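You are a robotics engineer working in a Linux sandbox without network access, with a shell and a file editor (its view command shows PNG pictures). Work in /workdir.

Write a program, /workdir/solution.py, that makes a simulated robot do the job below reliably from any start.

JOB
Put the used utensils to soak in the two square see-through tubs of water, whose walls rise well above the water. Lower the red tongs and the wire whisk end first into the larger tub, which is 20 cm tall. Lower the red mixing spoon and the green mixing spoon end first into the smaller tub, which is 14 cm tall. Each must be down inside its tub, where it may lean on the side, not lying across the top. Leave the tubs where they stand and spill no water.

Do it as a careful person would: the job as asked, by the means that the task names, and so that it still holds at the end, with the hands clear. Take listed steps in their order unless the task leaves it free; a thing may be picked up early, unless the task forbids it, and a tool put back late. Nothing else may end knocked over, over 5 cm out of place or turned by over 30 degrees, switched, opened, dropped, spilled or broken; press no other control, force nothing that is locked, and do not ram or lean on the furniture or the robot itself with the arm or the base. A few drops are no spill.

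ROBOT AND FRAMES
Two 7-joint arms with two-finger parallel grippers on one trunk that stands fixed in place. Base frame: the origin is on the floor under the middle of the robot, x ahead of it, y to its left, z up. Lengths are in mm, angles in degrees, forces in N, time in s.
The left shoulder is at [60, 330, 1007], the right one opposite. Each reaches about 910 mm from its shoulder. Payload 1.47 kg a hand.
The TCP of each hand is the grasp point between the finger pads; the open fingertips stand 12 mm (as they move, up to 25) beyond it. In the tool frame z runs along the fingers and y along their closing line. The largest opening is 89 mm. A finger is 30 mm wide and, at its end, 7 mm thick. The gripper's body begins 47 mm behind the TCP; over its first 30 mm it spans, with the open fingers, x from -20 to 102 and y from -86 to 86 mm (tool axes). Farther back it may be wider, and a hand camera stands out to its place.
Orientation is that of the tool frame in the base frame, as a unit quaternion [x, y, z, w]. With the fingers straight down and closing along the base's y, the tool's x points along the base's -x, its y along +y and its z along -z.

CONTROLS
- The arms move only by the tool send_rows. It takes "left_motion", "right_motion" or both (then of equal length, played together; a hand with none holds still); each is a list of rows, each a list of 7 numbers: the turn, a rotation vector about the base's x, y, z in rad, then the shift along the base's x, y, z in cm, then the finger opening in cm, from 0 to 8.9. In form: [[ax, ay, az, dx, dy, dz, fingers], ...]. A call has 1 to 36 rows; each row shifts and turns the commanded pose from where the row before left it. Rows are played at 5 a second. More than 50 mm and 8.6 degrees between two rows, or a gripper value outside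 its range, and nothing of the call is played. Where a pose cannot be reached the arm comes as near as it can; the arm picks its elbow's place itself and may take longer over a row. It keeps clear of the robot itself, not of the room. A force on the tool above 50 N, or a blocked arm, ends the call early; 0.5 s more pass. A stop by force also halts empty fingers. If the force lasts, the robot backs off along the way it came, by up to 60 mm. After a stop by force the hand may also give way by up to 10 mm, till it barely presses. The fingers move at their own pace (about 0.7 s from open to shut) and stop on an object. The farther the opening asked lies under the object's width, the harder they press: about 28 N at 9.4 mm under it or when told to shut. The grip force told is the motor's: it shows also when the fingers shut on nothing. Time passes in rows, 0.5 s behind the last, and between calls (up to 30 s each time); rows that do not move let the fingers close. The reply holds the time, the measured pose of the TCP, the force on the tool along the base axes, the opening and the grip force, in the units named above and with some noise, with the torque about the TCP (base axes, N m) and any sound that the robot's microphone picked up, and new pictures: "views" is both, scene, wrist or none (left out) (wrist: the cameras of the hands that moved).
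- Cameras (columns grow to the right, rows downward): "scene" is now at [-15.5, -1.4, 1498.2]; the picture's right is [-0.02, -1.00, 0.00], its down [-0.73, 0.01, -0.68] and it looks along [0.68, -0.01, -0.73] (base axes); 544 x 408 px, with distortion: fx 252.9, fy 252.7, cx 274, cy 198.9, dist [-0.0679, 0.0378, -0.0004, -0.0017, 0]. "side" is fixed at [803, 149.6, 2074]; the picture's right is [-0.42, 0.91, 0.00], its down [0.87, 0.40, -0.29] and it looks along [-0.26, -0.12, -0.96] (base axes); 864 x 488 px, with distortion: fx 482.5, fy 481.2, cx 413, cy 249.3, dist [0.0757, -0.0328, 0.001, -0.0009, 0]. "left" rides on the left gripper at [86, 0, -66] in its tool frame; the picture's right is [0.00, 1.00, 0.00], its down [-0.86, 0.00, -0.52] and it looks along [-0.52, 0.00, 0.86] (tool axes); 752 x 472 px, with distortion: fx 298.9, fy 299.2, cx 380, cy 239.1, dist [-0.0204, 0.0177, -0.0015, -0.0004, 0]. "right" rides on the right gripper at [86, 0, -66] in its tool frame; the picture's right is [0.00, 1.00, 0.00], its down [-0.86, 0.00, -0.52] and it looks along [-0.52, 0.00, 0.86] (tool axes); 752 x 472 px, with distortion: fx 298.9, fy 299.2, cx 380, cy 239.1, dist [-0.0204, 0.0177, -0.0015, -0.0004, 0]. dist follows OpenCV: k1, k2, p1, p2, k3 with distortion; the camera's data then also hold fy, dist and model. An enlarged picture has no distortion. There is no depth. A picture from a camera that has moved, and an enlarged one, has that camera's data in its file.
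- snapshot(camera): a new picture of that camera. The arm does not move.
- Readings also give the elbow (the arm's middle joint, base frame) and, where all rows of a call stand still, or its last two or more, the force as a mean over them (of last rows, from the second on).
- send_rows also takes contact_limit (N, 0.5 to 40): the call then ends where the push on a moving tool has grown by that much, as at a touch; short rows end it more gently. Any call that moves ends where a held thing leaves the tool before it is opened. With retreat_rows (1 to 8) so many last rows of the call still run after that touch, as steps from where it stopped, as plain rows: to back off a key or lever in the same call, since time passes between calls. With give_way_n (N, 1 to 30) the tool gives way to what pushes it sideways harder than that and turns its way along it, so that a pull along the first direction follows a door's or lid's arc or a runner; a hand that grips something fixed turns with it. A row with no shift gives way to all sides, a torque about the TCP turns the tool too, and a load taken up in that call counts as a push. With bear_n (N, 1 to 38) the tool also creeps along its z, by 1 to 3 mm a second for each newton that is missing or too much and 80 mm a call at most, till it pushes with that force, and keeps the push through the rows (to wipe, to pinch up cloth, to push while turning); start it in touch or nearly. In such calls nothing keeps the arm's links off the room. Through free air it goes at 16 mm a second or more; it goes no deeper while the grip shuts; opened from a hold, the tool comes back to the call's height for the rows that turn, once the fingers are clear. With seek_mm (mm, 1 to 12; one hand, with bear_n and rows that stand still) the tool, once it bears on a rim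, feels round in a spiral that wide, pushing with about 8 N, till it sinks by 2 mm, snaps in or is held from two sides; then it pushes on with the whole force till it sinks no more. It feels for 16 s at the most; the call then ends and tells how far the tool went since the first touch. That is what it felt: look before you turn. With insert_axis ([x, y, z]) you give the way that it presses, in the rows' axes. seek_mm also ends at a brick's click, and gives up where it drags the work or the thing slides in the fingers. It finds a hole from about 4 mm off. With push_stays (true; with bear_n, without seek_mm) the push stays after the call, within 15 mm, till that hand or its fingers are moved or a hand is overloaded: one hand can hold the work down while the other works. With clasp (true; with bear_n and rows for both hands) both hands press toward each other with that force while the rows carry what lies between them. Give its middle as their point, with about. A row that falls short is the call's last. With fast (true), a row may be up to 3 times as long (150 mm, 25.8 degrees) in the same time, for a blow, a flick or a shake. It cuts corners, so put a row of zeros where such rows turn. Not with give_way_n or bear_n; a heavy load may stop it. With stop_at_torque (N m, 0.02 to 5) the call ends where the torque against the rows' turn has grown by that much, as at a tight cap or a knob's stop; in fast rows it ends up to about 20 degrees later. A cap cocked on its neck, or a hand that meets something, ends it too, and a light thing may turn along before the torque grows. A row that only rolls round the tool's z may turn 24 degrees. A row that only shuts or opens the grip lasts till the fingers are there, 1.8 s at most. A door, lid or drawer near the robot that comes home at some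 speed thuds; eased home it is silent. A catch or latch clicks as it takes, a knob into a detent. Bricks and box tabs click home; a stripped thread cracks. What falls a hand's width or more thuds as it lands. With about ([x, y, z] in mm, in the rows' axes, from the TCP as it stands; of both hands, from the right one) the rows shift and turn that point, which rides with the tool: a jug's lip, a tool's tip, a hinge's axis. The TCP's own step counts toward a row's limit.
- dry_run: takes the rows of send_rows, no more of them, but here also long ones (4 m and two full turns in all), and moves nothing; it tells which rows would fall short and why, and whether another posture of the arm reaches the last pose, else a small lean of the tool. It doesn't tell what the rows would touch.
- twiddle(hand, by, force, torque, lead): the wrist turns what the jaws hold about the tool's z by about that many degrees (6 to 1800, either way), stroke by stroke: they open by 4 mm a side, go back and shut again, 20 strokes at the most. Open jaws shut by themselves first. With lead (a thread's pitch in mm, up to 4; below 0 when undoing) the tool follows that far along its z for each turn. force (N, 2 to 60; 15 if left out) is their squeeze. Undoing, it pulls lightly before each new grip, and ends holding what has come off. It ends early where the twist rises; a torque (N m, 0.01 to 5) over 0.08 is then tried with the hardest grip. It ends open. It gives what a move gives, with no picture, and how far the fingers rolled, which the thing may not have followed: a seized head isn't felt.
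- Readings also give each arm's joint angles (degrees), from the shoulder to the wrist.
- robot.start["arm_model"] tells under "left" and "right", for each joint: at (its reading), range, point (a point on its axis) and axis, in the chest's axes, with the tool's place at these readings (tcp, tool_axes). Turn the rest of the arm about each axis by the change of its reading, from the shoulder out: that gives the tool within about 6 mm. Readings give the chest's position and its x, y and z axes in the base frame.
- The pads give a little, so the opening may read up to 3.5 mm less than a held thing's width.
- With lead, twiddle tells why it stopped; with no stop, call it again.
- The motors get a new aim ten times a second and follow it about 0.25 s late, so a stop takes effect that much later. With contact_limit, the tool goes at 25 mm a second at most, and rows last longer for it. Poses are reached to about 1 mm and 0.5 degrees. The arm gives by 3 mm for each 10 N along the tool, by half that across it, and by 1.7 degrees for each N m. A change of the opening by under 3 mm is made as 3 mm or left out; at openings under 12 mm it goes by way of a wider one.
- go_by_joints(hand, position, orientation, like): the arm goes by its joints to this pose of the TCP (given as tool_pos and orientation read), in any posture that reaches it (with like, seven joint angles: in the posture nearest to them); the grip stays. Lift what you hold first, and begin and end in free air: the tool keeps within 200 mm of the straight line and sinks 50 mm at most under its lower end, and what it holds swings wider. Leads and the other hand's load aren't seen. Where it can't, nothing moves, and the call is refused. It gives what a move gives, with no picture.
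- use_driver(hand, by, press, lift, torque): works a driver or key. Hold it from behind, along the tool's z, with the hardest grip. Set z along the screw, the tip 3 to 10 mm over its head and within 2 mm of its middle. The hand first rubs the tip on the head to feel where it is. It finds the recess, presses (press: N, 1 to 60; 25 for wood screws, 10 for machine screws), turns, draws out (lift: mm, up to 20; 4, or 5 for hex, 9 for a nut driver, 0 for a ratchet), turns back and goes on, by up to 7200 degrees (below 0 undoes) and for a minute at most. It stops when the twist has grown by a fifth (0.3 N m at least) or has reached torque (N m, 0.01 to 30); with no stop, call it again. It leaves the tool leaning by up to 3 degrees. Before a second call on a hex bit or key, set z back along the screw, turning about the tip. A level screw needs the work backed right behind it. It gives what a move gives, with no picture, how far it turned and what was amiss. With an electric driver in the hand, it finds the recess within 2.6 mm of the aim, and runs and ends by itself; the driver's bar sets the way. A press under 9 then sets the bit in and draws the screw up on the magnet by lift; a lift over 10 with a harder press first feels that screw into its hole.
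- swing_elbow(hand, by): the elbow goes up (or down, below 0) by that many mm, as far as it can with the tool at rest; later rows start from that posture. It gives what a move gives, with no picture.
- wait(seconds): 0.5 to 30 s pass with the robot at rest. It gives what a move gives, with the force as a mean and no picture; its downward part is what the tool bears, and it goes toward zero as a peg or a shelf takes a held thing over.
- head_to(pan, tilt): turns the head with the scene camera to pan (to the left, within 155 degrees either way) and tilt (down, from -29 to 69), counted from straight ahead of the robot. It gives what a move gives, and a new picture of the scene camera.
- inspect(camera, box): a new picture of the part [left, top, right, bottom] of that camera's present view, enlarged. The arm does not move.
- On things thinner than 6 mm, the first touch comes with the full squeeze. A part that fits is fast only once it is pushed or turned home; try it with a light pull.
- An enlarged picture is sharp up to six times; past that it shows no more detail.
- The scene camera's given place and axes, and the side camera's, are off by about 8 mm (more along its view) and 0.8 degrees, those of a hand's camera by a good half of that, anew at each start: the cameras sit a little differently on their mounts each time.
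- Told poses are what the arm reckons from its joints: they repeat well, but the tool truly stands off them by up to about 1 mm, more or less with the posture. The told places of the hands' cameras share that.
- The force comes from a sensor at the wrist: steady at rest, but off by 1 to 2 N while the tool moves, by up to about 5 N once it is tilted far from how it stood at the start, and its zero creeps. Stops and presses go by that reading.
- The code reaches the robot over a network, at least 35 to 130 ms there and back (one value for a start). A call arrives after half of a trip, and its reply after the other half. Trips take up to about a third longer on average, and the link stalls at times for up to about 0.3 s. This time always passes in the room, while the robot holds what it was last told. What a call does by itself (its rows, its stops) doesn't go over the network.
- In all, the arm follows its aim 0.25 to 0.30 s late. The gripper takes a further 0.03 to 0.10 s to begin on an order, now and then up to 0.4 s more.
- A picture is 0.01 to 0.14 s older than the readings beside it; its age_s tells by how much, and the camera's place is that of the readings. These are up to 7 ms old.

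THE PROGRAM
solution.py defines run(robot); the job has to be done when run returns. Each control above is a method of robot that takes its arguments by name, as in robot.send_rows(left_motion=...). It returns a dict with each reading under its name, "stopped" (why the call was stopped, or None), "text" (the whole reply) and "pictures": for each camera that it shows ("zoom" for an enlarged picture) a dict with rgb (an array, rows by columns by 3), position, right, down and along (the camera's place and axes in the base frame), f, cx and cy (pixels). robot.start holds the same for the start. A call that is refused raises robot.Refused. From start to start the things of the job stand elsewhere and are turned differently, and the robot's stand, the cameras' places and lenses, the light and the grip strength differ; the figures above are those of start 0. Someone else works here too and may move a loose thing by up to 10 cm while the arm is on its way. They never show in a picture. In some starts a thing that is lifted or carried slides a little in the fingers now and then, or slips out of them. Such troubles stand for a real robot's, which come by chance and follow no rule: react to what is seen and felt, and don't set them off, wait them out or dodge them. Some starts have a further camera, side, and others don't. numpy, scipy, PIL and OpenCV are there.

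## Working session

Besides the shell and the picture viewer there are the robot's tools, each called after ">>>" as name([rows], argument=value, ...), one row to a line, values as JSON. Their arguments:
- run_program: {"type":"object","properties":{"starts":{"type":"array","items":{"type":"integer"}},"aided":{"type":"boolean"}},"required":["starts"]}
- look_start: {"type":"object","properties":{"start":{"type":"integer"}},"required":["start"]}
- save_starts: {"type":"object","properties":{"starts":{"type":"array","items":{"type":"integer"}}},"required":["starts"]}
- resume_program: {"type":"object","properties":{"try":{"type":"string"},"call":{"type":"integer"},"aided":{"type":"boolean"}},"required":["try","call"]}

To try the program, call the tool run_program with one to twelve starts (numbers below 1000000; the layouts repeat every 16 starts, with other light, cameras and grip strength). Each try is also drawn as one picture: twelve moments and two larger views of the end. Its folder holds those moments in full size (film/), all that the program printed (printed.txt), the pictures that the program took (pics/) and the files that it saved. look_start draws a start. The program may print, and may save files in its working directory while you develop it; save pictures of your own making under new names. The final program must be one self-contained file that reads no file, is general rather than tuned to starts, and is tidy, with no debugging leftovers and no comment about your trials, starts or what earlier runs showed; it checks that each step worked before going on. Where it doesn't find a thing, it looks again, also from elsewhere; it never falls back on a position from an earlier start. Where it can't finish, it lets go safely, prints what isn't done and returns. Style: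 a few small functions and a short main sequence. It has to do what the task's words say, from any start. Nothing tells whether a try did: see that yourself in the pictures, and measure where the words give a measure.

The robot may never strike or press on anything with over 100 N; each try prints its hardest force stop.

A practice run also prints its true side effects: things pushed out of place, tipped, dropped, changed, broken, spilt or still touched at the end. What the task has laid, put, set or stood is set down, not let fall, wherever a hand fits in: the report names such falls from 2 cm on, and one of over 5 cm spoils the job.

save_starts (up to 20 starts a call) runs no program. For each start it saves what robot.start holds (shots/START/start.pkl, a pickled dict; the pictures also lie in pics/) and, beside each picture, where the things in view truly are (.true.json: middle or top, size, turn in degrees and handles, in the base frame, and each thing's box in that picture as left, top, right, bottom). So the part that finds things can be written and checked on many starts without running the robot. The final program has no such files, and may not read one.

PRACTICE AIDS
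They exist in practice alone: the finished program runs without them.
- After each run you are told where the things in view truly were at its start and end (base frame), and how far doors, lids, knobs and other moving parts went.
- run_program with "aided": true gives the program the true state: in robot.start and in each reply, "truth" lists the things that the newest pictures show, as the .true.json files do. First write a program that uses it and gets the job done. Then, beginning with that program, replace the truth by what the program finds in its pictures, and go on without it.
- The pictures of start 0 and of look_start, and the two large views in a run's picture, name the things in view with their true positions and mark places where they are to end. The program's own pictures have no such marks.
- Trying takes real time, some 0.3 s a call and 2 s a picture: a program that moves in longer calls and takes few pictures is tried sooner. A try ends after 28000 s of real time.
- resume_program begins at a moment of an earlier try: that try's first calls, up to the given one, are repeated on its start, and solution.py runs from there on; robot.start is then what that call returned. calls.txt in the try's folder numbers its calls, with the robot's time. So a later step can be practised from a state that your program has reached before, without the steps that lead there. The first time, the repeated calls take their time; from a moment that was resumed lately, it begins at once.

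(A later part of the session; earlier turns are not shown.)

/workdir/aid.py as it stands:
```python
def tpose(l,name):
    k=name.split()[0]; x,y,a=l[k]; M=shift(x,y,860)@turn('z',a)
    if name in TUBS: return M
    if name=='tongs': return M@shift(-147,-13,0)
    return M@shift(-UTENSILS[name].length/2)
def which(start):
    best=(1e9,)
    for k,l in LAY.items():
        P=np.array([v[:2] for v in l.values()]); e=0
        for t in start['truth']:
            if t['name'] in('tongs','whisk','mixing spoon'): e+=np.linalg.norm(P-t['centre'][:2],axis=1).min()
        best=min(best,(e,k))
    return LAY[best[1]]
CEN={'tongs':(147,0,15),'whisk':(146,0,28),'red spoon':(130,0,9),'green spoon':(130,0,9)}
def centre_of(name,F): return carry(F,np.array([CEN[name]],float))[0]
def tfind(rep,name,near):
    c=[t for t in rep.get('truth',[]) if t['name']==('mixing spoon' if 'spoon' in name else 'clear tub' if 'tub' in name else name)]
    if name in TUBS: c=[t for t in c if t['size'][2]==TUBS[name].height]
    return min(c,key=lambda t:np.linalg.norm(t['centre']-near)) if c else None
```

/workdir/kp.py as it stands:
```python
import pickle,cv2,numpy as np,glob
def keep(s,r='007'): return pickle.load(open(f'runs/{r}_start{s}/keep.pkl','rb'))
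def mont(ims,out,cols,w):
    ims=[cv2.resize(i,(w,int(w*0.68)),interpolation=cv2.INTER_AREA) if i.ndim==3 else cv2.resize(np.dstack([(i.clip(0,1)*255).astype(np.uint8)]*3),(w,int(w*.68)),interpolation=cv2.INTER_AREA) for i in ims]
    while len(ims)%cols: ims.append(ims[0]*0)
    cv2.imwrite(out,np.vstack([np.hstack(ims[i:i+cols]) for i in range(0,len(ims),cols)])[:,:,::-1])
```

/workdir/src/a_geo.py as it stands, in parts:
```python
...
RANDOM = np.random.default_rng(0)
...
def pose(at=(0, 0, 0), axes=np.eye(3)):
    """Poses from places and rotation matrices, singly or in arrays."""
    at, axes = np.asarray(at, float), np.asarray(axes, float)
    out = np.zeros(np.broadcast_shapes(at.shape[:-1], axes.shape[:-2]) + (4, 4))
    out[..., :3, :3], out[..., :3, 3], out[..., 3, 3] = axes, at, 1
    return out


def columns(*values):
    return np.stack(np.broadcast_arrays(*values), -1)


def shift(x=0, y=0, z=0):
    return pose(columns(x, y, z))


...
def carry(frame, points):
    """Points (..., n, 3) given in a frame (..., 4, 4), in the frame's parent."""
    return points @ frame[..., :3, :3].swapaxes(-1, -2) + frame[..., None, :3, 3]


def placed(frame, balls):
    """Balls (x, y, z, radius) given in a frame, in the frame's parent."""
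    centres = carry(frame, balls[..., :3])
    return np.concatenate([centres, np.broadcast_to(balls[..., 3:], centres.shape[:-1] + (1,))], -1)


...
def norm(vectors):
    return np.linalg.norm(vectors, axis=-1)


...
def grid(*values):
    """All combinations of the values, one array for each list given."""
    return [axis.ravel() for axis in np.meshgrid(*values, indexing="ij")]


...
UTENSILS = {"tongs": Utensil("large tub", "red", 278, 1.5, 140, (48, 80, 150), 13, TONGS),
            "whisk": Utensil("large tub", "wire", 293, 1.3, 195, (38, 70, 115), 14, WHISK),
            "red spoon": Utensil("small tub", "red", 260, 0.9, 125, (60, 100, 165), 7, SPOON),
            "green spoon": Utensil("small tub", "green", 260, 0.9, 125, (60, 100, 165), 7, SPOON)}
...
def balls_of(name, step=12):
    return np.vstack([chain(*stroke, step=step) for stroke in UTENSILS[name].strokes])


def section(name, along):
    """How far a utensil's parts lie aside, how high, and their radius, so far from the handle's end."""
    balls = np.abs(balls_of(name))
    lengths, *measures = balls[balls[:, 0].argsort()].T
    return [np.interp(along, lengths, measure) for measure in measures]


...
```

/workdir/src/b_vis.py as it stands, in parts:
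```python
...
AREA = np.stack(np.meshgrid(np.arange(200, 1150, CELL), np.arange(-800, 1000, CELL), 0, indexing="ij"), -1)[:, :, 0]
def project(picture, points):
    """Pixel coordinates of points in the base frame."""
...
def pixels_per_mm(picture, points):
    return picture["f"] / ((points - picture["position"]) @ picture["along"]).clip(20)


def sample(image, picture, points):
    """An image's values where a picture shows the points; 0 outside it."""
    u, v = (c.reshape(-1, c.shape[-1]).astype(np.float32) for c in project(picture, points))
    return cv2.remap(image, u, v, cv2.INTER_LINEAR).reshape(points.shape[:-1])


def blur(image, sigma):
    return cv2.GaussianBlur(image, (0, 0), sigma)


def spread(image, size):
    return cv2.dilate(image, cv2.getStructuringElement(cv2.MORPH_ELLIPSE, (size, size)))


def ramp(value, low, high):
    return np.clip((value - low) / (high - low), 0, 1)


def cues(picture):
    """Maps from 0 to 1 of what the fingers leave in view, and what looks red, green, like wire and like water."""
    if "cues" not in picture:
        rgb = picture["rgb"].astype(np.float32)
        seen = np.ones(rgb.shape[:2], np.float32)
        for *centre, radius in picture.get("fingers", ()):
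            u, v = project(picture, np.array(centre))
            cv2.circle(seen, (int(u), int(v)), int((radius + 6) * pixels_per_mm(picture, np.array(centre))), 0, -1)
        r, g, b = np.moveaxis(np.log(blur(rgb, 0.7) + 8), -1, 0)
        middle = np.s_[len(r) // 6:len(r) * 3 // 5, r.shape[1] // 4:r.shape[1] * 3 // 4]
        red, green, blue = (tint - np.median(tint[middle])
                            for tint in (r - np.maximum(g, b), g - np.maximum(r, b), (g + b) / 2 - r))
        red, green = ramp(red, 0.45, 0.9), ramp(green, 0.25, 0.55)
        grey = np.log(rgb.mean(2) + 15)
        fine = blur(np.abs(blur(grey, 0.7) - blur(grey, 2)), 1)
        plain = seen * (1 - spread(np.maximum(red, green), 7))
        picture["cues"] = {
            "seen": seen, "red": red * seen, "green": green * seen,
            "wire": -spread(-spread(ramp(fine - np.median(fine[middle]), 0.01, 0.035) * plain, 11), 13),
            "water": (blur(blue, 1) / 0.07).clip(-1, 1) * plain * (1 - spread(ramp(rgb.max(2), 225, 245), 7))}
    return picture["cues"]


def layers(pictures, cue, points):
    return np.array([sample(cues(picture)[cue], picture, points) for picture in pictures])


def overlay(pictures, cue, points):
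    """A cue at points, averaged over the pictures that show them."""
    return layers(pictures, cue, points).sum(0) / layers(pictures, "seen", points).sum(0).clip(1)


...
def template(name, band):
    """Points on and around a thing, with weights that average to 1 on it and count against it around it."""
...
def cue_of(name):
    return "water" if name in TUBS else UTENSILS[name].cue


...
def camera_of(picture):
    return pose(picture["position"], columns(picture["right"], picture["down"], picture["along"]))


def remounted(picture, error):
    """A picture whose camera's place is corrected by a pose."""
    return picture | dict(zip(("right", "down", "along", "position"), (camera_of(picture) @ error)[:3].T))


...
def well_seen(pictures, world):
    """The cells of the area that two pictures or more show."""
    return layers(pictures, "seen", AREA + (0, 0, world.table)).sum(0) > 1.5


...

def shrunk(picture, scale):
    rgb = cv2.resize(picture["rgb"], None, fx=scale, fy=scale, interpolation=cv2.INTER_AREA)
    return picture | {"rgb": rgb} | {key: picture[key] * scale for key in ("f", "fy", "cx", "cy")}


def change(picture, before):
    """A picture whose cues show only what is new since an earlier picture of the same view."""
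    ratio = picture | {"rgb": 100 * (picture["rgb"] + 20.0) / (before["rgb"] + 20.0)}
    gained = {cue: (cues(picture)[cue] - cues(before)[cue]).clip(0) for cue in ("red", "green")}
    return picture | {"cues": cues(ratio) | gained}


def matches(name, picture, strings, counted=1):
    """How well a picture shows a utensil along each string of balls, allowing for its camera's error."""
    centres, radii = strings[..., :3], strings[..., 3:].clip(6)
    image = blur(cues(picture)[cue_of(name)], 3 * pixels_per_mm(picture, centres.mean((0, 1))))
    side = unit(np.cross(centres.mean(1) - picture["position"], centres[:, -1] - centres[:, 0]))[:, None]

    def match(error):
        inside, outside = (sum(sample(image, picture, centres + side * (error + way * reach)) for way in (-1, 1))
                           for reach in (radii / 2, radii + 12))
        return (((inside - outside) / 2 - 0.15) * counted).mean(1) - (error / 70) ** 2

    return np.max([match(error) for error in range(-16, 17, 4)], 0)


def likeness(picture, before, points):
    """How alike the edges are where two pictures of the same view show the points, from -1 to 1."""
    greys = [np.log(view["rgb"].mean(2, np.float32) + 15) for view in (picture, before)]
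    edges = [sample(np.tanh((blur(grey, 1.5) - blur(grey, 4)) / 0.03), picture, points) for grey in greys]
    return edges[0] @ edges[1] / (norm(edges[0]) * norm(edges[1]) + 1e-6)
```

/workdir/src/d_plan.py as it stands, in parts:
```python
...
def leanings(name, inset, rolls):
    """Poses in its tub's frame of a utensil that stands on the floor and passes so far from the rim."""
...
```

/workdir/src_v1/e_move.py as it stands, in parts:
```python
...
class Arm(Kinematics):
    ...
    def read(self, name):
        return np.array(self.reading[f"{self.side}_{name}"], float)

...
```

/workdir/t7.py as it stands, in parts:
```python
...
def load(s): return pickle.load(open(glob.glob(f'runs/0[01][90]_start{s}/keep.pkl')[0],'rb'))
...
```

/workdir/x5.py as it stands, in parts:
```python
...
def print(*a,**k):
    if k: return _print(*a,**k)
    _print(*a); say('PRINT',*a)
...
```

```bash
cd /workdir; for s in 80 81; do echo == $s; grep -v '^#' runs/011_start$s/dbg.txt | grep -v LOCATE | cut -c5-90 | awk '{printf "%s | ", $0} /SOAKING|PRINT there/ {print ""}' | cut -c1-520; done; grep LOCATE runs/011_start80/dbg.txt | head -24 | cut -c12- | paste - - -
```

```text
== 80
CALIB 862 858.5 | PLAN tongs left tub 0.8 s66 t20 r0 back | LYING tongs score 0.33 shown 1.00 d [-3. -0.] h 90 | LYING tongs score 0.12 shown 1.00 d [17. -1.] h 31 | PICKED tongs w 14.8 table 860.3 | LIKE 0.99 | LIKE 0.95 | HOLD tongs swing -4 slide 10 S [41. 22.] w 14.8 | LOWERING tongs lean 11 turn 20 tool [ 479.   16. 1098.] 0 | LIKE 1.00 | LIKE 0.95 | HOLD tongs swing -4 slide 15 S [41. 34.] w 14.8 | LIKE 0.81 | LIKE 0.77 | SOAKING tongs True [34.  8.] | 
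PLAN whisk left slide 2.4 s116 t5 r14 front | LYING whisk score 0.78 shown 0.76 d [-17.  -3.] h 91 | LYING whisk score 0.81 shown 0.62 d [-11.  -3.] h 31 | PICKED whisk w 19.2 table 860.0 | SOAKING whisk False [ -2. -11.] | 
PLAN whisk left tub 1.8 s47 t30 r0 back | LYING whisk score 0.29 shown 0.79 d [-120.    2.] h 90 | PRINT the whisk no longer lies where it lay | SOAKING whisk False [-15. -10.] | 
PLAN whisk left tub 2.4 s39 t25 r0 back | LYING whisk score 0.37 shown 0.78 d [-136.   -2.] h 90 | PRINT the whisk no longer lies where it lay | SOAKING whisk False [-13. -15.] | 
PLAN whisk left tub 2.0 s47 t20 r0 back | LYING whisk score 0.51 shown 0.87 d [-91.  -4.] h 90 | LYING whisk score 0.39 shown 0.86 d [-108.   -4.] h 29 | PRINT the whisk no longer lies where it lay | SOAKING whisk False [-15.  -9.] | 
PLAN whisk left tub 1.9 s39 t30 r0 back | LYING whisk score 0.19 shown 0.80 d [-121.   -1.] h 91 | PRINT the whisk no longer lies where it lay | SOAKING whisk False [-12. -15.] | 
PLAN whisk left tub 2.1 s39 t30 r0 back | LYING whisk score 0.27 shown 0.80 d [-121.    1.] h 90 | PRINT the whisk no longer lies where it lay | SOAKING whisk False [-15. -11.] | 
PLAN whisk left tub 2.1 s47 t30 r0 back | LYING whisk score 0.17 shown 1.00 d [-16.  -6.] h 89 | LYING whisk score -0.37 shown 0.80 d [-57.  36.] h 30 | PRINT the whisk no longer lies where it lay | SOAKING whisk False [-12. -15.] | 
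PLAN whisk left tub 1.7 s39 t25 r0 back | LYING whisk score 0.36 shown 0.88 d [-94.  -2.] h 90 | LYING whisk score 0.22 shown 0.84 d [-127.   -5.] h 30 | PRINT the whisk no longer lies where it lay | SOAKING whisk False [-15. -11.] | 
PLAN whisk left tub 1.9 s47 t30 r0 back | LYING whisk score 0.19 shown 0.80 d [-114.  -10.] h 90 | PRINT the whisk no longer lies where it lay | SOAKING whisk False [-11. -14.] | 
PLAN whisk left tub 2.1 s39 t30 r0 front | LYING whisk score 0.92 shown 0.58 d [-10.   1.] h 91 | LYING whisk score 0.82 shown 0.39 d [-11.  -0.] h 30 | PICKED whisk w 23.3 table 860.2 | PRINT the left hand did not get there: stopped in row 23 (left hand): the held thing l | SOAKING whisk False [  3. -11.] | 
PRINT there is no way to do it | 
PLAN red spoon right tub 0.3 s69 t20 r0 front | LYING red spoon score 0.88 shown 0.74 d [-4.  1.] h 90 | LYING red spoon score 0.94 shown 0.53 d [-4.  1.] h 30 | PICKED red spoon w 20.4 table 860.1 | LIKE 1.00 | LIKE 0.99 | HOLD red spoon swing 4 slide 15 S [34. 25.] w 20.4 | LOWERING red spoon lean 17 turn 14 tool [ 781. -109. 1071.] 0 | LIKE 1.00 | LIKE 0.98 | HOLD red spoon swing -2 slide -5 S [42. 20.] w 20.4 | LOWERING red spoon lean 18 turn 14 tool [ 798. -106. 1050.] 0 | LIKE 1.00 | LIKE 0.98 | HOLD red spoo
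PLAN green spoon right tub 0.9 s70 t10 r0 back | LYING green spoon score 0.86 shown 1.00 d [ 0. -1.] h 88 | LYING green spoon score 0.67 shown 1.00 d [-1. -2.] h 28 | PICKED green spoon w 20.4 table 860.2 | LIKE 1.00 | LIKE 0.98 | HOLD green spoon swing -0 slide -5 S [43. 19.] w 20.4 | LOWERING green spoon lean 20 turn 8 tool [ 834. -101. 1048.] 0 | LIKE 1.00 | LIKE 0.97 | HOLD green spoon swing -0 slide -5 S [44. 18.] w 20.4 | LIKE 0.85 | LIKE 0.89 | SOAKING green spoon True [46. 22.] | 
PRINT Not in their tubs: whisk, red spoon | CPU 203 | 
== 81
CALIB 861 859.9 | PLAN tongs left slide 1.6 s151 t10 r0 back | LYING tongs score 0.42 shown 0.77 d [-12.   2.] h 88 | LYING tongs score 0.41 shown 0.76 d [-18.   3.] h 28 | PICKED tongs w 11.5 table 860.6 | SOAKING tongs False [-15. -15.] | 
PLAN tongs left tub 2.1 s49 t30 r0 back | LYING tongs score 0.09 shown 1.00 d [-0.  1.] h 90 | LYING tongs score 0.05 shown 1.00 d [5. 2.] h 31 | PICKED tongs w 15.7 table 860.7 | LIKE 0.96 | LIKE 0.99 | HOLD tongs swing -2 slide 10 S [18. 45.] w 15.7 | LOWERING tongs lean 10 turn 17 tool [ 741.  133. 1116.] 0 | LIKE 0.95 | LIKE 0.97 | HOLD tongs swing -2 slide 10 S [17. 40.] w 15.7 | LIKE 0.59 | LIKE 0.80 | SOAKING tongs False [-9. 23.] | 
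PRINT there is no way to do it | 
PLAN whisk left tub 3.1 s38 t0 r0 back | LYING whisk score 0.52 shown 0.99 d [-16.  -7.] h 87 | LYING whisk score 0.73 shown 0.56 d [-172.  -18.] h 25 | PRINT the whisk no longer lies where it lay | SOAKING whisk False [-15.   3.] | 
PLAN whisk left tub 3.2 s38 t5 r14 back | LYING whisk score 0.53 shown 1.00 d [-45. -11.] h 91 | LYING whisk score 0.64 shown 0.77 d [-125.  -16.] h 31 | PRINT the whisk no longer lies where it lay | SOAKING whisk False [-15.  -7.] | 
PLAN whisk left tub 3.2 s54 t10 r14 back | LYING whisk score 0.55 shown 1.00 d [-38.  -9.] h 91 | LYING whisk score 0.50 shown 0.91 d [-66.  -9.] h 32 | PICKED whisk w 22.0 table 860.1 | PRINT the left hand did not get there: stopped in row 13 (left hand): the held thing l | SOAKING whisk False [-14.   6.] | 
PLAN whisk left tub 3.5 s47 t10 r0 front | LYING whisk score 0.39 shown 0.51 d [-33. -15.] h 90 | LYING whisk score 0.11 shown 0.31 d [ 5. -1.] h 28 | PICKED whisk w 22.8 table 860.6 | LIKE 0.95 | LIKE 0.99 | HOLD whisk swing 4 slide 10 S [48. 46.] w 23.1 | LOWERING whisk lean 9 turn 8 tool [ 737.   36. 1122.] 0 | LIKE 0.95 | LIKE 0.99 | HOLD whisk swing 4 slide 5 S [27. 39.] w 22.8 | LIKE 0.33 | LIKE 0.74 | SOAKING whisk True [61. 50.] | 
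PRINT there is no way to do it | 
PRINT there is no way to do it | 
PRINT there is no way to do it | 
PRINT there is no way to do it | 
PRINT there is no way to do it | 
PLAN red spoon right tub 2.3 s90 t5 r0 back | LYING red spoon score 0.67 shown 1.00 d [-6.  1.] h 87 | LYING red spoon score 0.48 shown 1.00 d [-8.  1.] h 26 | PICKED red spoon w 18.5 table 859.5 | LIKE 0.98 | LIKE 0.92 | HOLD red spoon swing 4 slide -5 S [-0. 55.] w 18.5 | LOWERING red spoon lean 27 turn 33 tool [ 563.  -70. 1020.] 0 | LIKE 0.98 | LIKE 0.92 | HOLD red spoon swing 2 slide 0 S [ 8. 34.] w 18.5 | LIKE 0.78 | LIKE 0.58 | SOAKING red spoon True [31. -0.] | 
PLAN green spoon right tub 0.9 s69 t20 r0 front | LYING green spoon score 0.90 shown 0.74 d [-5.  0.] h 90 | LYING green spoon score 0.93 shown 0.52 d [-2.  0.] h 29 | PICKED green spoon w 20.3 table 859.8 | PRINT the right hand did not get there: stopped in row 7 (right hand): the held thing  | SOAKING green spoon False [-15.  -9.] | 
PLAN green spoon right tub 1.3 s70 t15 r0 back | LYING green spoon score 0.64 shown 0.98 d [-26.   1.] h 90 | LYING green spoon score 0.26 shown 1.00 d [-6.  0.] h 29 | PICKED green spoon w 20.6 table 859.8 | LIKE 0.98 | LIKE 0.93 | HOLD green spoon swing -6 slide 0 S [38. 42.] w 19.9 | LOWERING green spoon lean 15 turn 23 tool [ 515.  -46. 1059.] 0 | LIKE 0.98 | LIKE 0.93 | HOLD green spoon swing -6 slide -5 S [18. 42.] w 19.9 | LIKE 0.87 | LIKE 0.82 | SOAKING green spoon True [50. 27.] | 
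PRINT Not in their tubs: tongs | CPU 323 | 
green spoon 7 score 0.72 shown 1.00 err -3 1 -1	red spoon 7 score 0.66 shown 1.00 err -3 -1 0	tongs 7 score 0.43 shown 1.00 err -0 1 0
green spoon 1 score 0.84 shown 1.00 err 2 -1 -1	red spoon 1 score 0.85 shown 1.00 err 1 -1 0	small tub 7 score 0.39 shown 1.00 err 6 -3 -3
small tub 1 score 0.80 shown 1.00 err 1 -0 0	large tub 7 score 0.44 shown 1.00 err 1 -3 1	large tub 1 score 0.78 shown 1.00 err 3 -2 0
tongs 1 score 0.56 shown 1.00 err 2 0 0	whisk 7 score 0.67 shown 1.00 err 3 -0 -0	whisk 1 score 0.85 shown 1.00 err -0 -1 -0
tongs 1 score 0.56 shown 1.00 err -3 3 0	whisk 1 score 0.90 shown 1.00 err 0 -0 -0	large tub 1 score 0.72 shown 1.00 err 2 2 0
whisk 1 score 0.90 shown 1.00 err 2 -0 -1	large tub 1 score 0.60 shown 0.98 err 4 0 -2	whisk 1 score 0.92 shown 0.89 err -53 -12 25
whisk 1 score 0.93 shown 0.85 err -55 -11 25	whisk 1 score 0.93 shown 0.87 err -55 -11 24	whisk 7 score 0.79 shown 1.00 err -55 -10 25
whisk 1 score 0.91 shown 0.97 err -53 -11 26	large tub 1 score 0.56 shown 0.79 err 5 1 -4	large tub 1 score 0.59 shown 0.88 err 3 -0 -0
```

View /workdir/runs/011_start81/film.png

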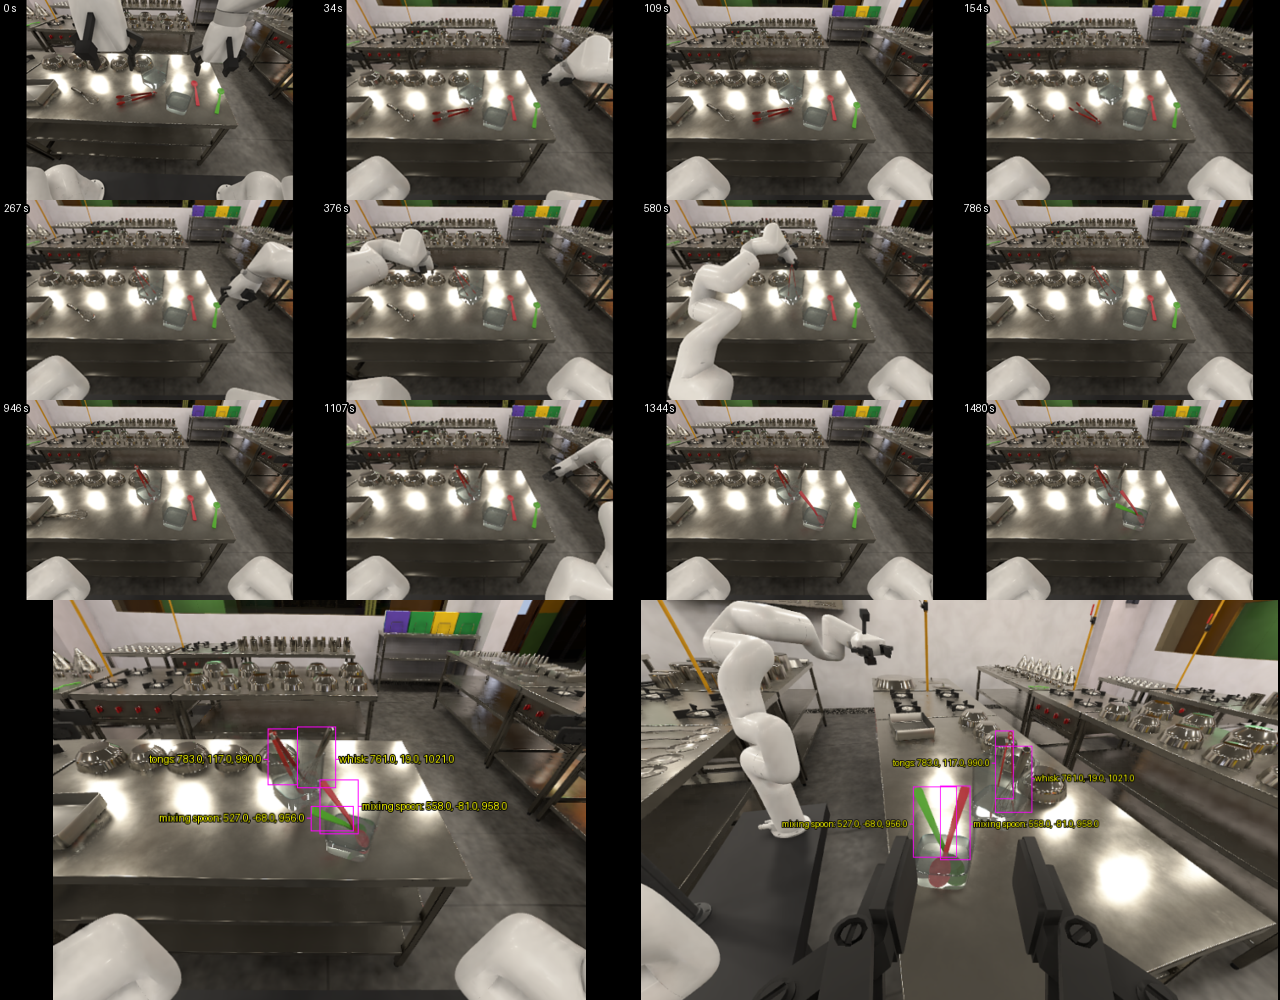

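```bash
cd /workdir && for s in 80 81; do grep '^#' runs/011_start$s/dbg.txt | awk '{print $2}' | sort | uniq -c | tr '\n' ' '; echo; done; ls -l --time-style=full-iso runs/011_start80/pics | awk '{print $7,$9}' | sed -n '2p;20p;60p;$p';  ls -l --time-style=full-iso runs/011_start8[01]/film.png | awk '{print $7,$9}'; grep -E 'red spoon' runs/011_start80/dbg.txt | grep -E 'HOLD|SOAK|LOWER' | cut -c5-80
cat > k2.py <<'E'
from t3 import *
from kp import mont
def K(r,s): 
    out=[]
    for e in pickle.load(open(f'runs/{r}_start{s}/keep.pkl','rb')):
        fix=lambda p:p|{'rgb':cv2.imdecode(p['rgb'],1)}
        out.append((e[0],e[1],[fix(p) for p in e[2]] if isinstance(e[2],list) else fix(e[2]),*e[3:]))
    return out
def dots(im,p,pts,c=(255,255,0),r=3):
    for u,w in zip(*project(p,pts)): cv2.circle(im,(int(u),int(w)),r,c,-1)
    return im
E
cat > t15.py <<'E'
from k2 import *
ims=[]
L=[e for s in (80,81) for e in K('011',s) if e[0]=='lying']
for i in (0,1,2,3,6,7,15,16,21,22,23,24,27,28,29,30):
    _,name,p,F,at,tr=L[i]; q=shrunk(p,(p['position'][2]-860)/400)
    ims+=[dots(p['rgb'].copy(),p,carry(F,balls_of(name)[:,:3])),cues(q)[cue_of(name)]]
mont(ims,'my/a.png',8,240)
E
python3 t15.py
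```

```text
    289 go_by_joints       1 head_to      72 inspect     109 send_rows     174 snapshot 
    473 go_by_joints       1 head_to      60 inspect     106 send_rows     277 snapshot 
00:00:00.000000000 000_left.json
00:00:00.000000000 019_right.json
00:00:00.000000000 082_zoom.json
00:00:00.000000000 691_right.png
00:00:00.000000000 runs/011_start80/film.png
00:00:00.000000000 runs/011_start81/film.png
HOLD red spoon swing 4 slide 15 S [34. 25.] w 20.4
LOWERING red spoon lean 17 turn 14 tool [ 781. -109. 1071.] 0
HOLD red spoon swing -2 slide -5 S [42. 20.] w 20.4
LOWERING red spoon lean 18 turn 14 tool [ 798. -106. 1050.] 0
HOLD red spoon swing -2 slide -5 S [39. 15.] w 20.4
SOAKING red spoon False [14. -0.]
```

View /workdir/my/a.png

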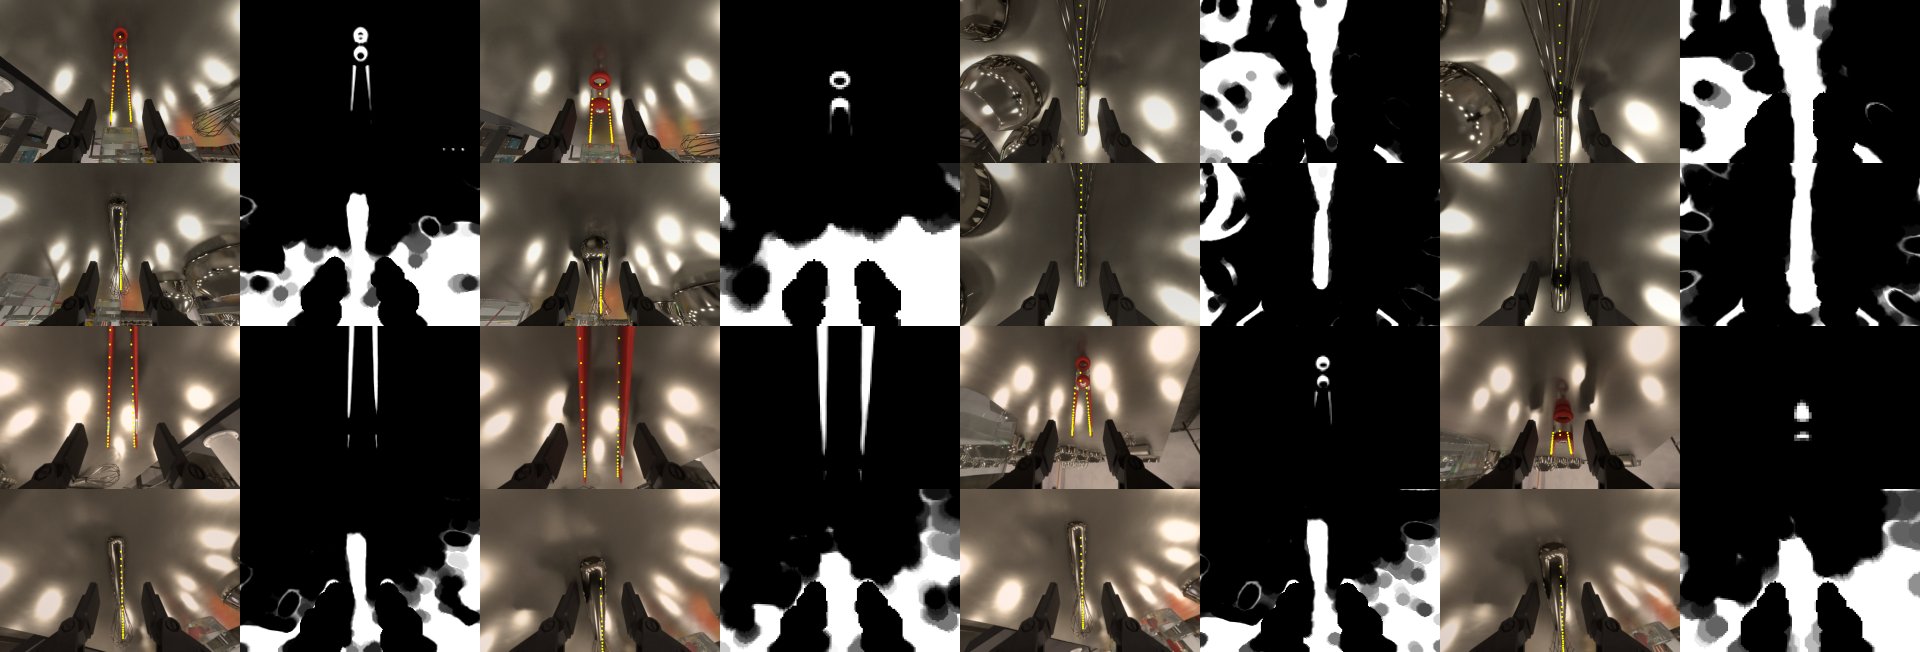

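```bash
cd /workdir && cat > t15.py <<'E'
from k2 import *
L=[e for s in (80,81) for e in K('011',s) if e[0]=='lying']
def test(name,q,F):
    _,h,r=section(name,10); patch=columns(*grid(np.arange(4,26,2),np.arange(-6,7,2),[h+r/2]))
    A,C=overlay([q],cue_of(name),carry(F@shift(np.array([0,-40])),patch)).mean(1)
    return A,C,overlay([q],'seen',carry(F,patch)).mean()
for sc in (0.3,0.5):
  out={}
  for _,name,p,F,at,tr in L:
    q=shrunk(p,sc); A,C,v=test(name,q,F)
    a=RANDOM.uniform(0,6.3,200); d=RANDOM.uniform(25,100,200); fa=np.mean([(lambda t:t[0]-t[1]>.25)(test(name,q,F@shift(x,y))) for x,y in zip(d*np.cos(a),d*np.sin(a))])
    out.setdefault((name[:5],at[2,3]>920),[]).append('%.0f-%.0f%s/%.0f'%(A*10,C*10,'' if v>.9 else 'v%.0f'%(v*10),fa*100))
  for k,v in sorted(out.items()): print(sc,k,*v)
ims=[]
for s in (80,81):
  for e in K('011',s):
    if e[0]=='soak' and (e[5] or (s,e[1]) in((80,'red spoon'),(81,'tongs'))):
        _,name,P,F,tub,r,tr=e
        if s==81 and name=='tongs' and F[2,0]>-.5: continue
        for p,b in zip(P[:2],P[2:]):
            im=p['rgb'].copy(); c=cues(change(p,b))[cue_of(name)]; im[...,2]=np.maximum(im[...,2],c*255); ims.append(dots(im,p,carry(F,balls_of(name)[:,:3])))
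mont(ims,'my/a.png',5,380)
E
python3 t15.py; grep -h MOVED runs/007*/dbg.txt
```

```text
0.3 ('green', np.False_) 10-0/0 10-0/1 10-0/0
0.3 ('green', np.True_) 10-0/0 10-0/0 10-0/0
0.3 ('red s', np.False_) 10-0/1 10-0/0
0.3 ('red s', np.True_) 10-0/2 10-0/1
0.3 ('tongs', np.False_) 4-0/0 0-0v0/2 5-3/0
0.3 ('tongs', np.True_) 7-0/0 0-0v0/0 3-0/2
0.3 ('whisk', np.False_) 5-0v5/7 10-4/27 10-9/19 10-9/30 10-0/6 10-2/13 9-1/18 10-0/20 10-4/16
0.3 ('whisk', np.True_) 10-0/12 10-1/16 10-1/20 10-0/15 10-1/22 10-2/26 10-0/20 10-2/18 10-1/20 10-0/4 10-1/6 10-1/4 10-0/4 10-4/18
0.5 ('green', np.False_) 10-0/0 10-0/2 10-0/0
0.5 ('green', np.True_) 10-0/0 10-0/1 10-0/0
0.5 ('red s', np.False_) 10-0/2 10-0/0
0.5 ('red s', np.True_) 10-0/0 10-0/0
0.5 ('tongs', np.False_) 4-0/0 0-0v0/2 5-4/0
0.5 ('tongs', np.True_) 7-0/0 0-0v0/2 4-0/0
0.5 ('whisk', np.False_) 5-0v5/6 10-3/7 10-7/8 10-7/12 10-0/0 10-1/4 8-1/6 9-0/4 10-1/7
0.5 ('whisk', np.True_) 10-0/3 10-1/8 10-1/8 10-0/6 10-2/10 10-2/10 10-0/8 10-2/10 10-1/12 10-0/1 10-0/6 9-0/3 10-0/2 10-1/8
    MOVED whisk over red spoon [ 20.3 -16.5   0. ] -173.0 -172.0
    MOVED red spoon low red spoon [ -2.7 -80.1   0. ] 8.0 0.0
    MOVED red spoon over green spoon [37.8  4.8  0. ] 102.0 91.0
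    MOVED small tub over green spoon [-1. -6.  0.] 92.0 90.0
```

View /workdir/my/a.png

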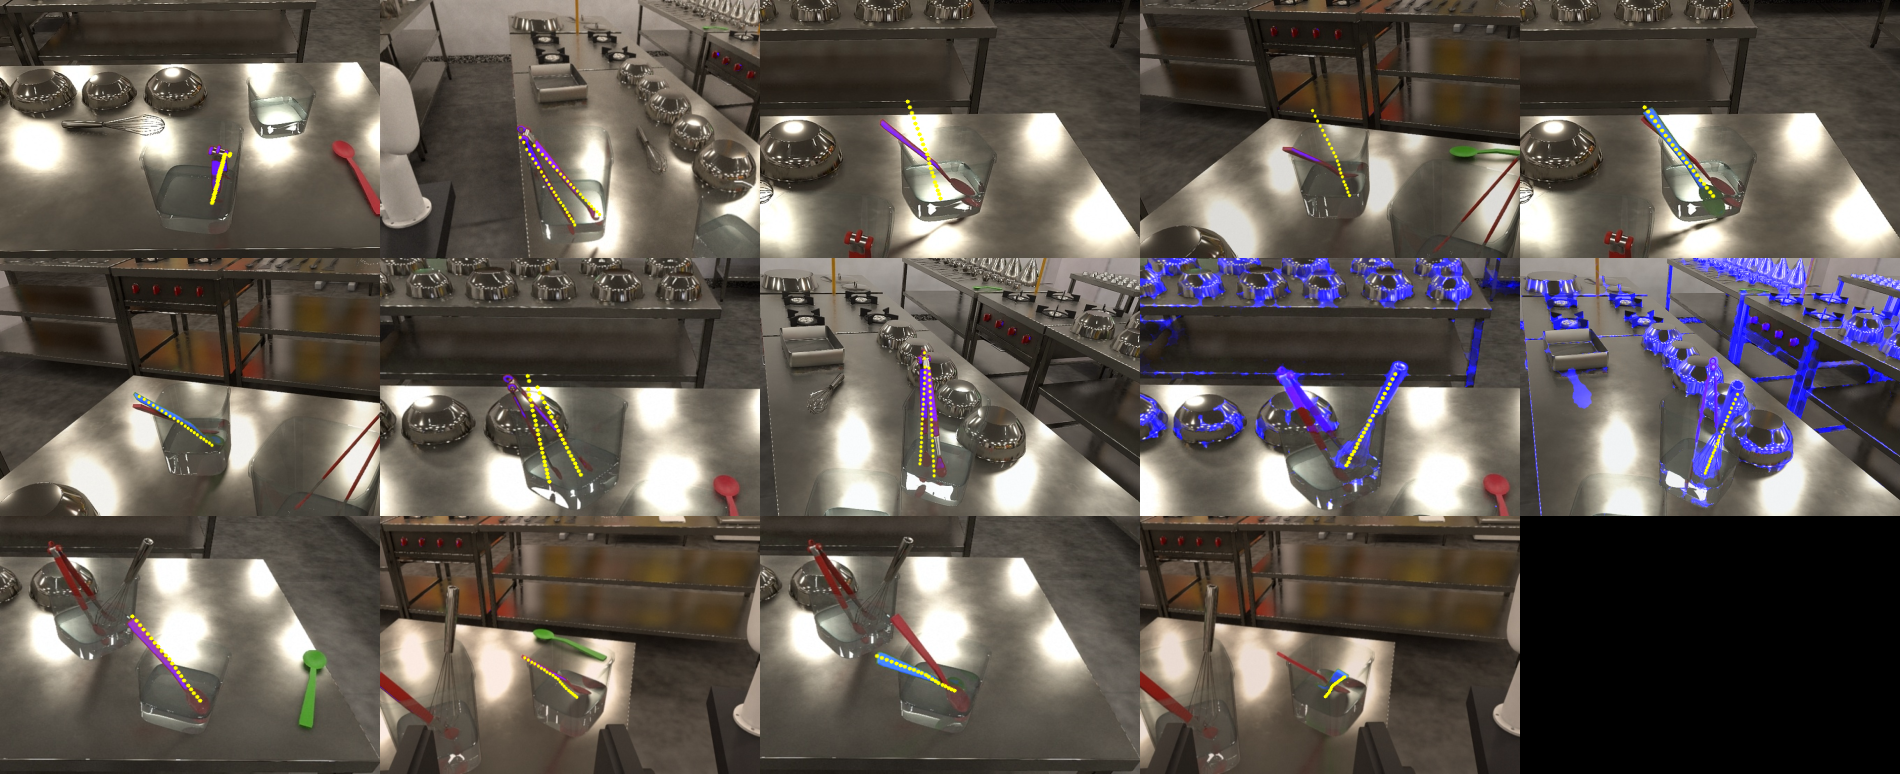

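```bash
cd /workdir && cat > ed.py <<'E'
def sub(f,a,b):
    f='src/'+f+'.py' if '.' not in f else f
    s=open(f).read(); assert s.count(a)==1,(f,s.count(a),a); open(f,'w').write(s.replace(a,b))
def cut(f,a,b,new):
    f='src/'+f+'.py' if '.' not in f else f
    s=open(f).read(); i=s.index(a); j=s.index(b,i) if b else len(s); open(f,'w').write(s[:i]+new+s[j:])
E
python3 - <<'E'
from ed import *
cut('b_vis','def cues(','def layers(','''def over_usual(image):
    """An image less its usual value, taken from its middle."""
    rows, cols = image.shape
    return image - np.median(image[rows // 6:rows * 3 // 5, cols // 4:cols * 3 // 4])


def tints(picture):
    """How much redder, greener and bluer than usual each pixel is."""
    r, g, b = np.moveaxis(np.log(blur(picture["rgb"].astype(np.float32), 0.7) + 8), -1, 0)
    return np.array([over_usual(tint) for tint in (r - np.maximum(g, b), g - np.maximum(r, b), (g + b) / 2 - r)])


def shades(picture):
    return np.log(picture["rgb"].mean(2, np.float32) + 15)


def wires(image, plain):
    """Where the plain parts of an image are dense with fine lines, from 0 to 1."""
    fine = over_usual(blur(np.abs(blur(image, 0.7) - blur(image, 2)), 1))
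    return -spread(-spread(ramp(fine, 0.01, 0.035) * plain, 11), 13)


def cues(picture):
    """Maps up to 1 of what the fingers leave in view, and of what looks red, green, like wire and like water."""
    if "cues" not in picture:
        seen = np.ones(picture["rgb"].shape[:2], np.float32)
        for *centre, radius in picture.get("fingers", ()):
            u, v = project(picture, np.array(centre))
            cv2.circle(seen, (int(u), int(v)), int((radius + 6) * pixels_per_mm(picture, np.array(centre))), 0, -1)
        red, green, blue = tints(picture)
        red, green = ramp(red, 0.45, 0.9), ramp(green, 0.25, 0.55)
        plain = seen * (1 - spread(np.maximum(red, green), 7))
        glare = spread(ramp(picture["rgb"].max(2).astype(np.float32), 225, 245), 7)
        picture["cues"] = {"seen": seen, "red": red * seen, "green": green * seen, "wire": wires(shades(picture), plain),
                           "water": (blur(blue, 1) / 0.07).clip(-1, 1) * plain * (1 - glare)}
    return picture["cues"]


''')
cut('b_vis','def shrunk(','def matches(','''def halved(picture):
    rgb = cv2.resize(picture["rgb"], None, fx=0.5, fy=0.5, interpolation=cv2.INTER_AREA)
    return picture | {"rgb": rgb} | {key: picture[key] / 2 for key in ("f", "fy", "cx", "cy")}


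def change(picture, before):
    """A picture whose cues show only what is new since an earlier picture of the same view."""
    now, then = tints(picture), tints(before).clip(0)
    plain = 1 - spread(ramp(np.maximum(now, then)[0], 0.45, 0.9), 7)
    return picture | {"cues": {"red": ramp(now[0] - then[0], 0.15, 0.45), "green": ramp(now[1] - then[1], 0.1, 0.3),
                               "wire": wires(shades(picture) - shades(before), plain)}}


''')
cut('b_vis','    greys = [','    return edges','''    edges = [sample(np.tanh((blur(grey, 1.5) - blur(grey, 4)) / 0.03), picture, points)
             for grey in (shades(picture), shades(before))]
''')
sub('b_vis','''    """The cells of the area that two pictures or more show."""
    return layers(pictures, "seen", AREA + (0, 0, world.table)).sum(0) > 1.5''','''    """The cells of the area that two pictures or more show, and that are not far out of reach."""
    return (layers(pictures, "seen", AREA + (0, 0, world.table)).sum(0) > 1.5) & (AREA[..., 0] < 920)''')
sub('b_vis','''def remounted(picture, error):
    """A picture whose camera's place is corrected by a pose."""
    return picture | dict(zip(("right", "down", "along", "position"), (camera_of(picture) @ error)[:3].T))
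''','''def taken_from(picture, camera):
    return picture | dict(zip(("right", "down", "along", "position"), camera[:3].T))


def remounted(picture, error):
    """A picture whose camera's place is corrected by a pose."""
    return taken_from(picture, camera_of(picture) @ error)
''')
E
cat > t16.py <<'E'
from k2 import *
for s in (80,81):
  out=[]
  for e in K('011',s):
    if e[0]=='soak':
        _,name,P,F,tub,r,tr=e
        fr=tub@leanings(name,10,np.arange(0,180,20)); S=np.array([matches(name,change(p,b),placed(fr,balls_of(name))) for p,b in zip(P[:2],P[2:])])
        out.append('%s %s %s'%(name[:2],'T' if r else '',S[:,S.sum(0).argmax()]*100))
    if e[0]=='hold':
        _,name,P,at,h0,h,tub,tr=e; w=carry(tub,template(UTENSILS[name].tub,8)[0]); L=[]
        for d in (10,20,40,80):
            a=RANDOM.uniform(0,6.3); D=d*np.array([np.cos(a),np.sin(a),0]); l=[]
            for p,b in zip(P[:2],P[2:]):
                E=[sample(np.tanh((blur(g,1.5)-blur(g,4))/.03),p,w+o) for g,o in((shades(p),D),(shades(b),0))]; l.append(E[0]@E[1]/norm(E[0])/norm(E[1]))
            L.append(max(l)*100)
        out.append('L%s'%np.array(L))
  print(*out,sep=' | ')
E
python3 t16.py
```

```text
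L[-1. 14.  6. -6.] | L[ 6. 11. 15. 13.] | to T [43. 30.] | wh  [  0. -11.] | wh  [ -8. -15.] | wh  [-13. -15.] | wh  [-15. -12.] | wh  [-11. -15.] | wh  [-12. -15.] | wh  [-11. -15.] | wh  [-13. -14.] | wh  [ -9. -16.] | wh  [  2. -11.] | L[ 26. -14.   8.  23.] | L[49.  0. -5.  0.] | L[45.  6. 21.  1.] | re  [30. 24.] | L[ 35. -10.  -1.   4.] | L[  9. -11.  11.   8.] | gr T [58. 37.]
to  [-15. -15.] | L[33.  8.  8. 11.] | L[ 28.  11. -14.   5.] | to  [17. 25.] | wh  [-15.   4.] | wh  [-14.  -4.] | wh  [-15.   9.] | L[18. 17. -1. 16.] | L[26. 15. -4. 14.] | wh T [66. 51.] | L[19.  8. 16. -7.] | L[16. -4. -8. -1.] | re T [64. 12.] | gr  [-15.  -9.] | L[ 18.  -1. -11.   2.] | L[19.  2. 16. -3.] | gr T [62. 48.]
```

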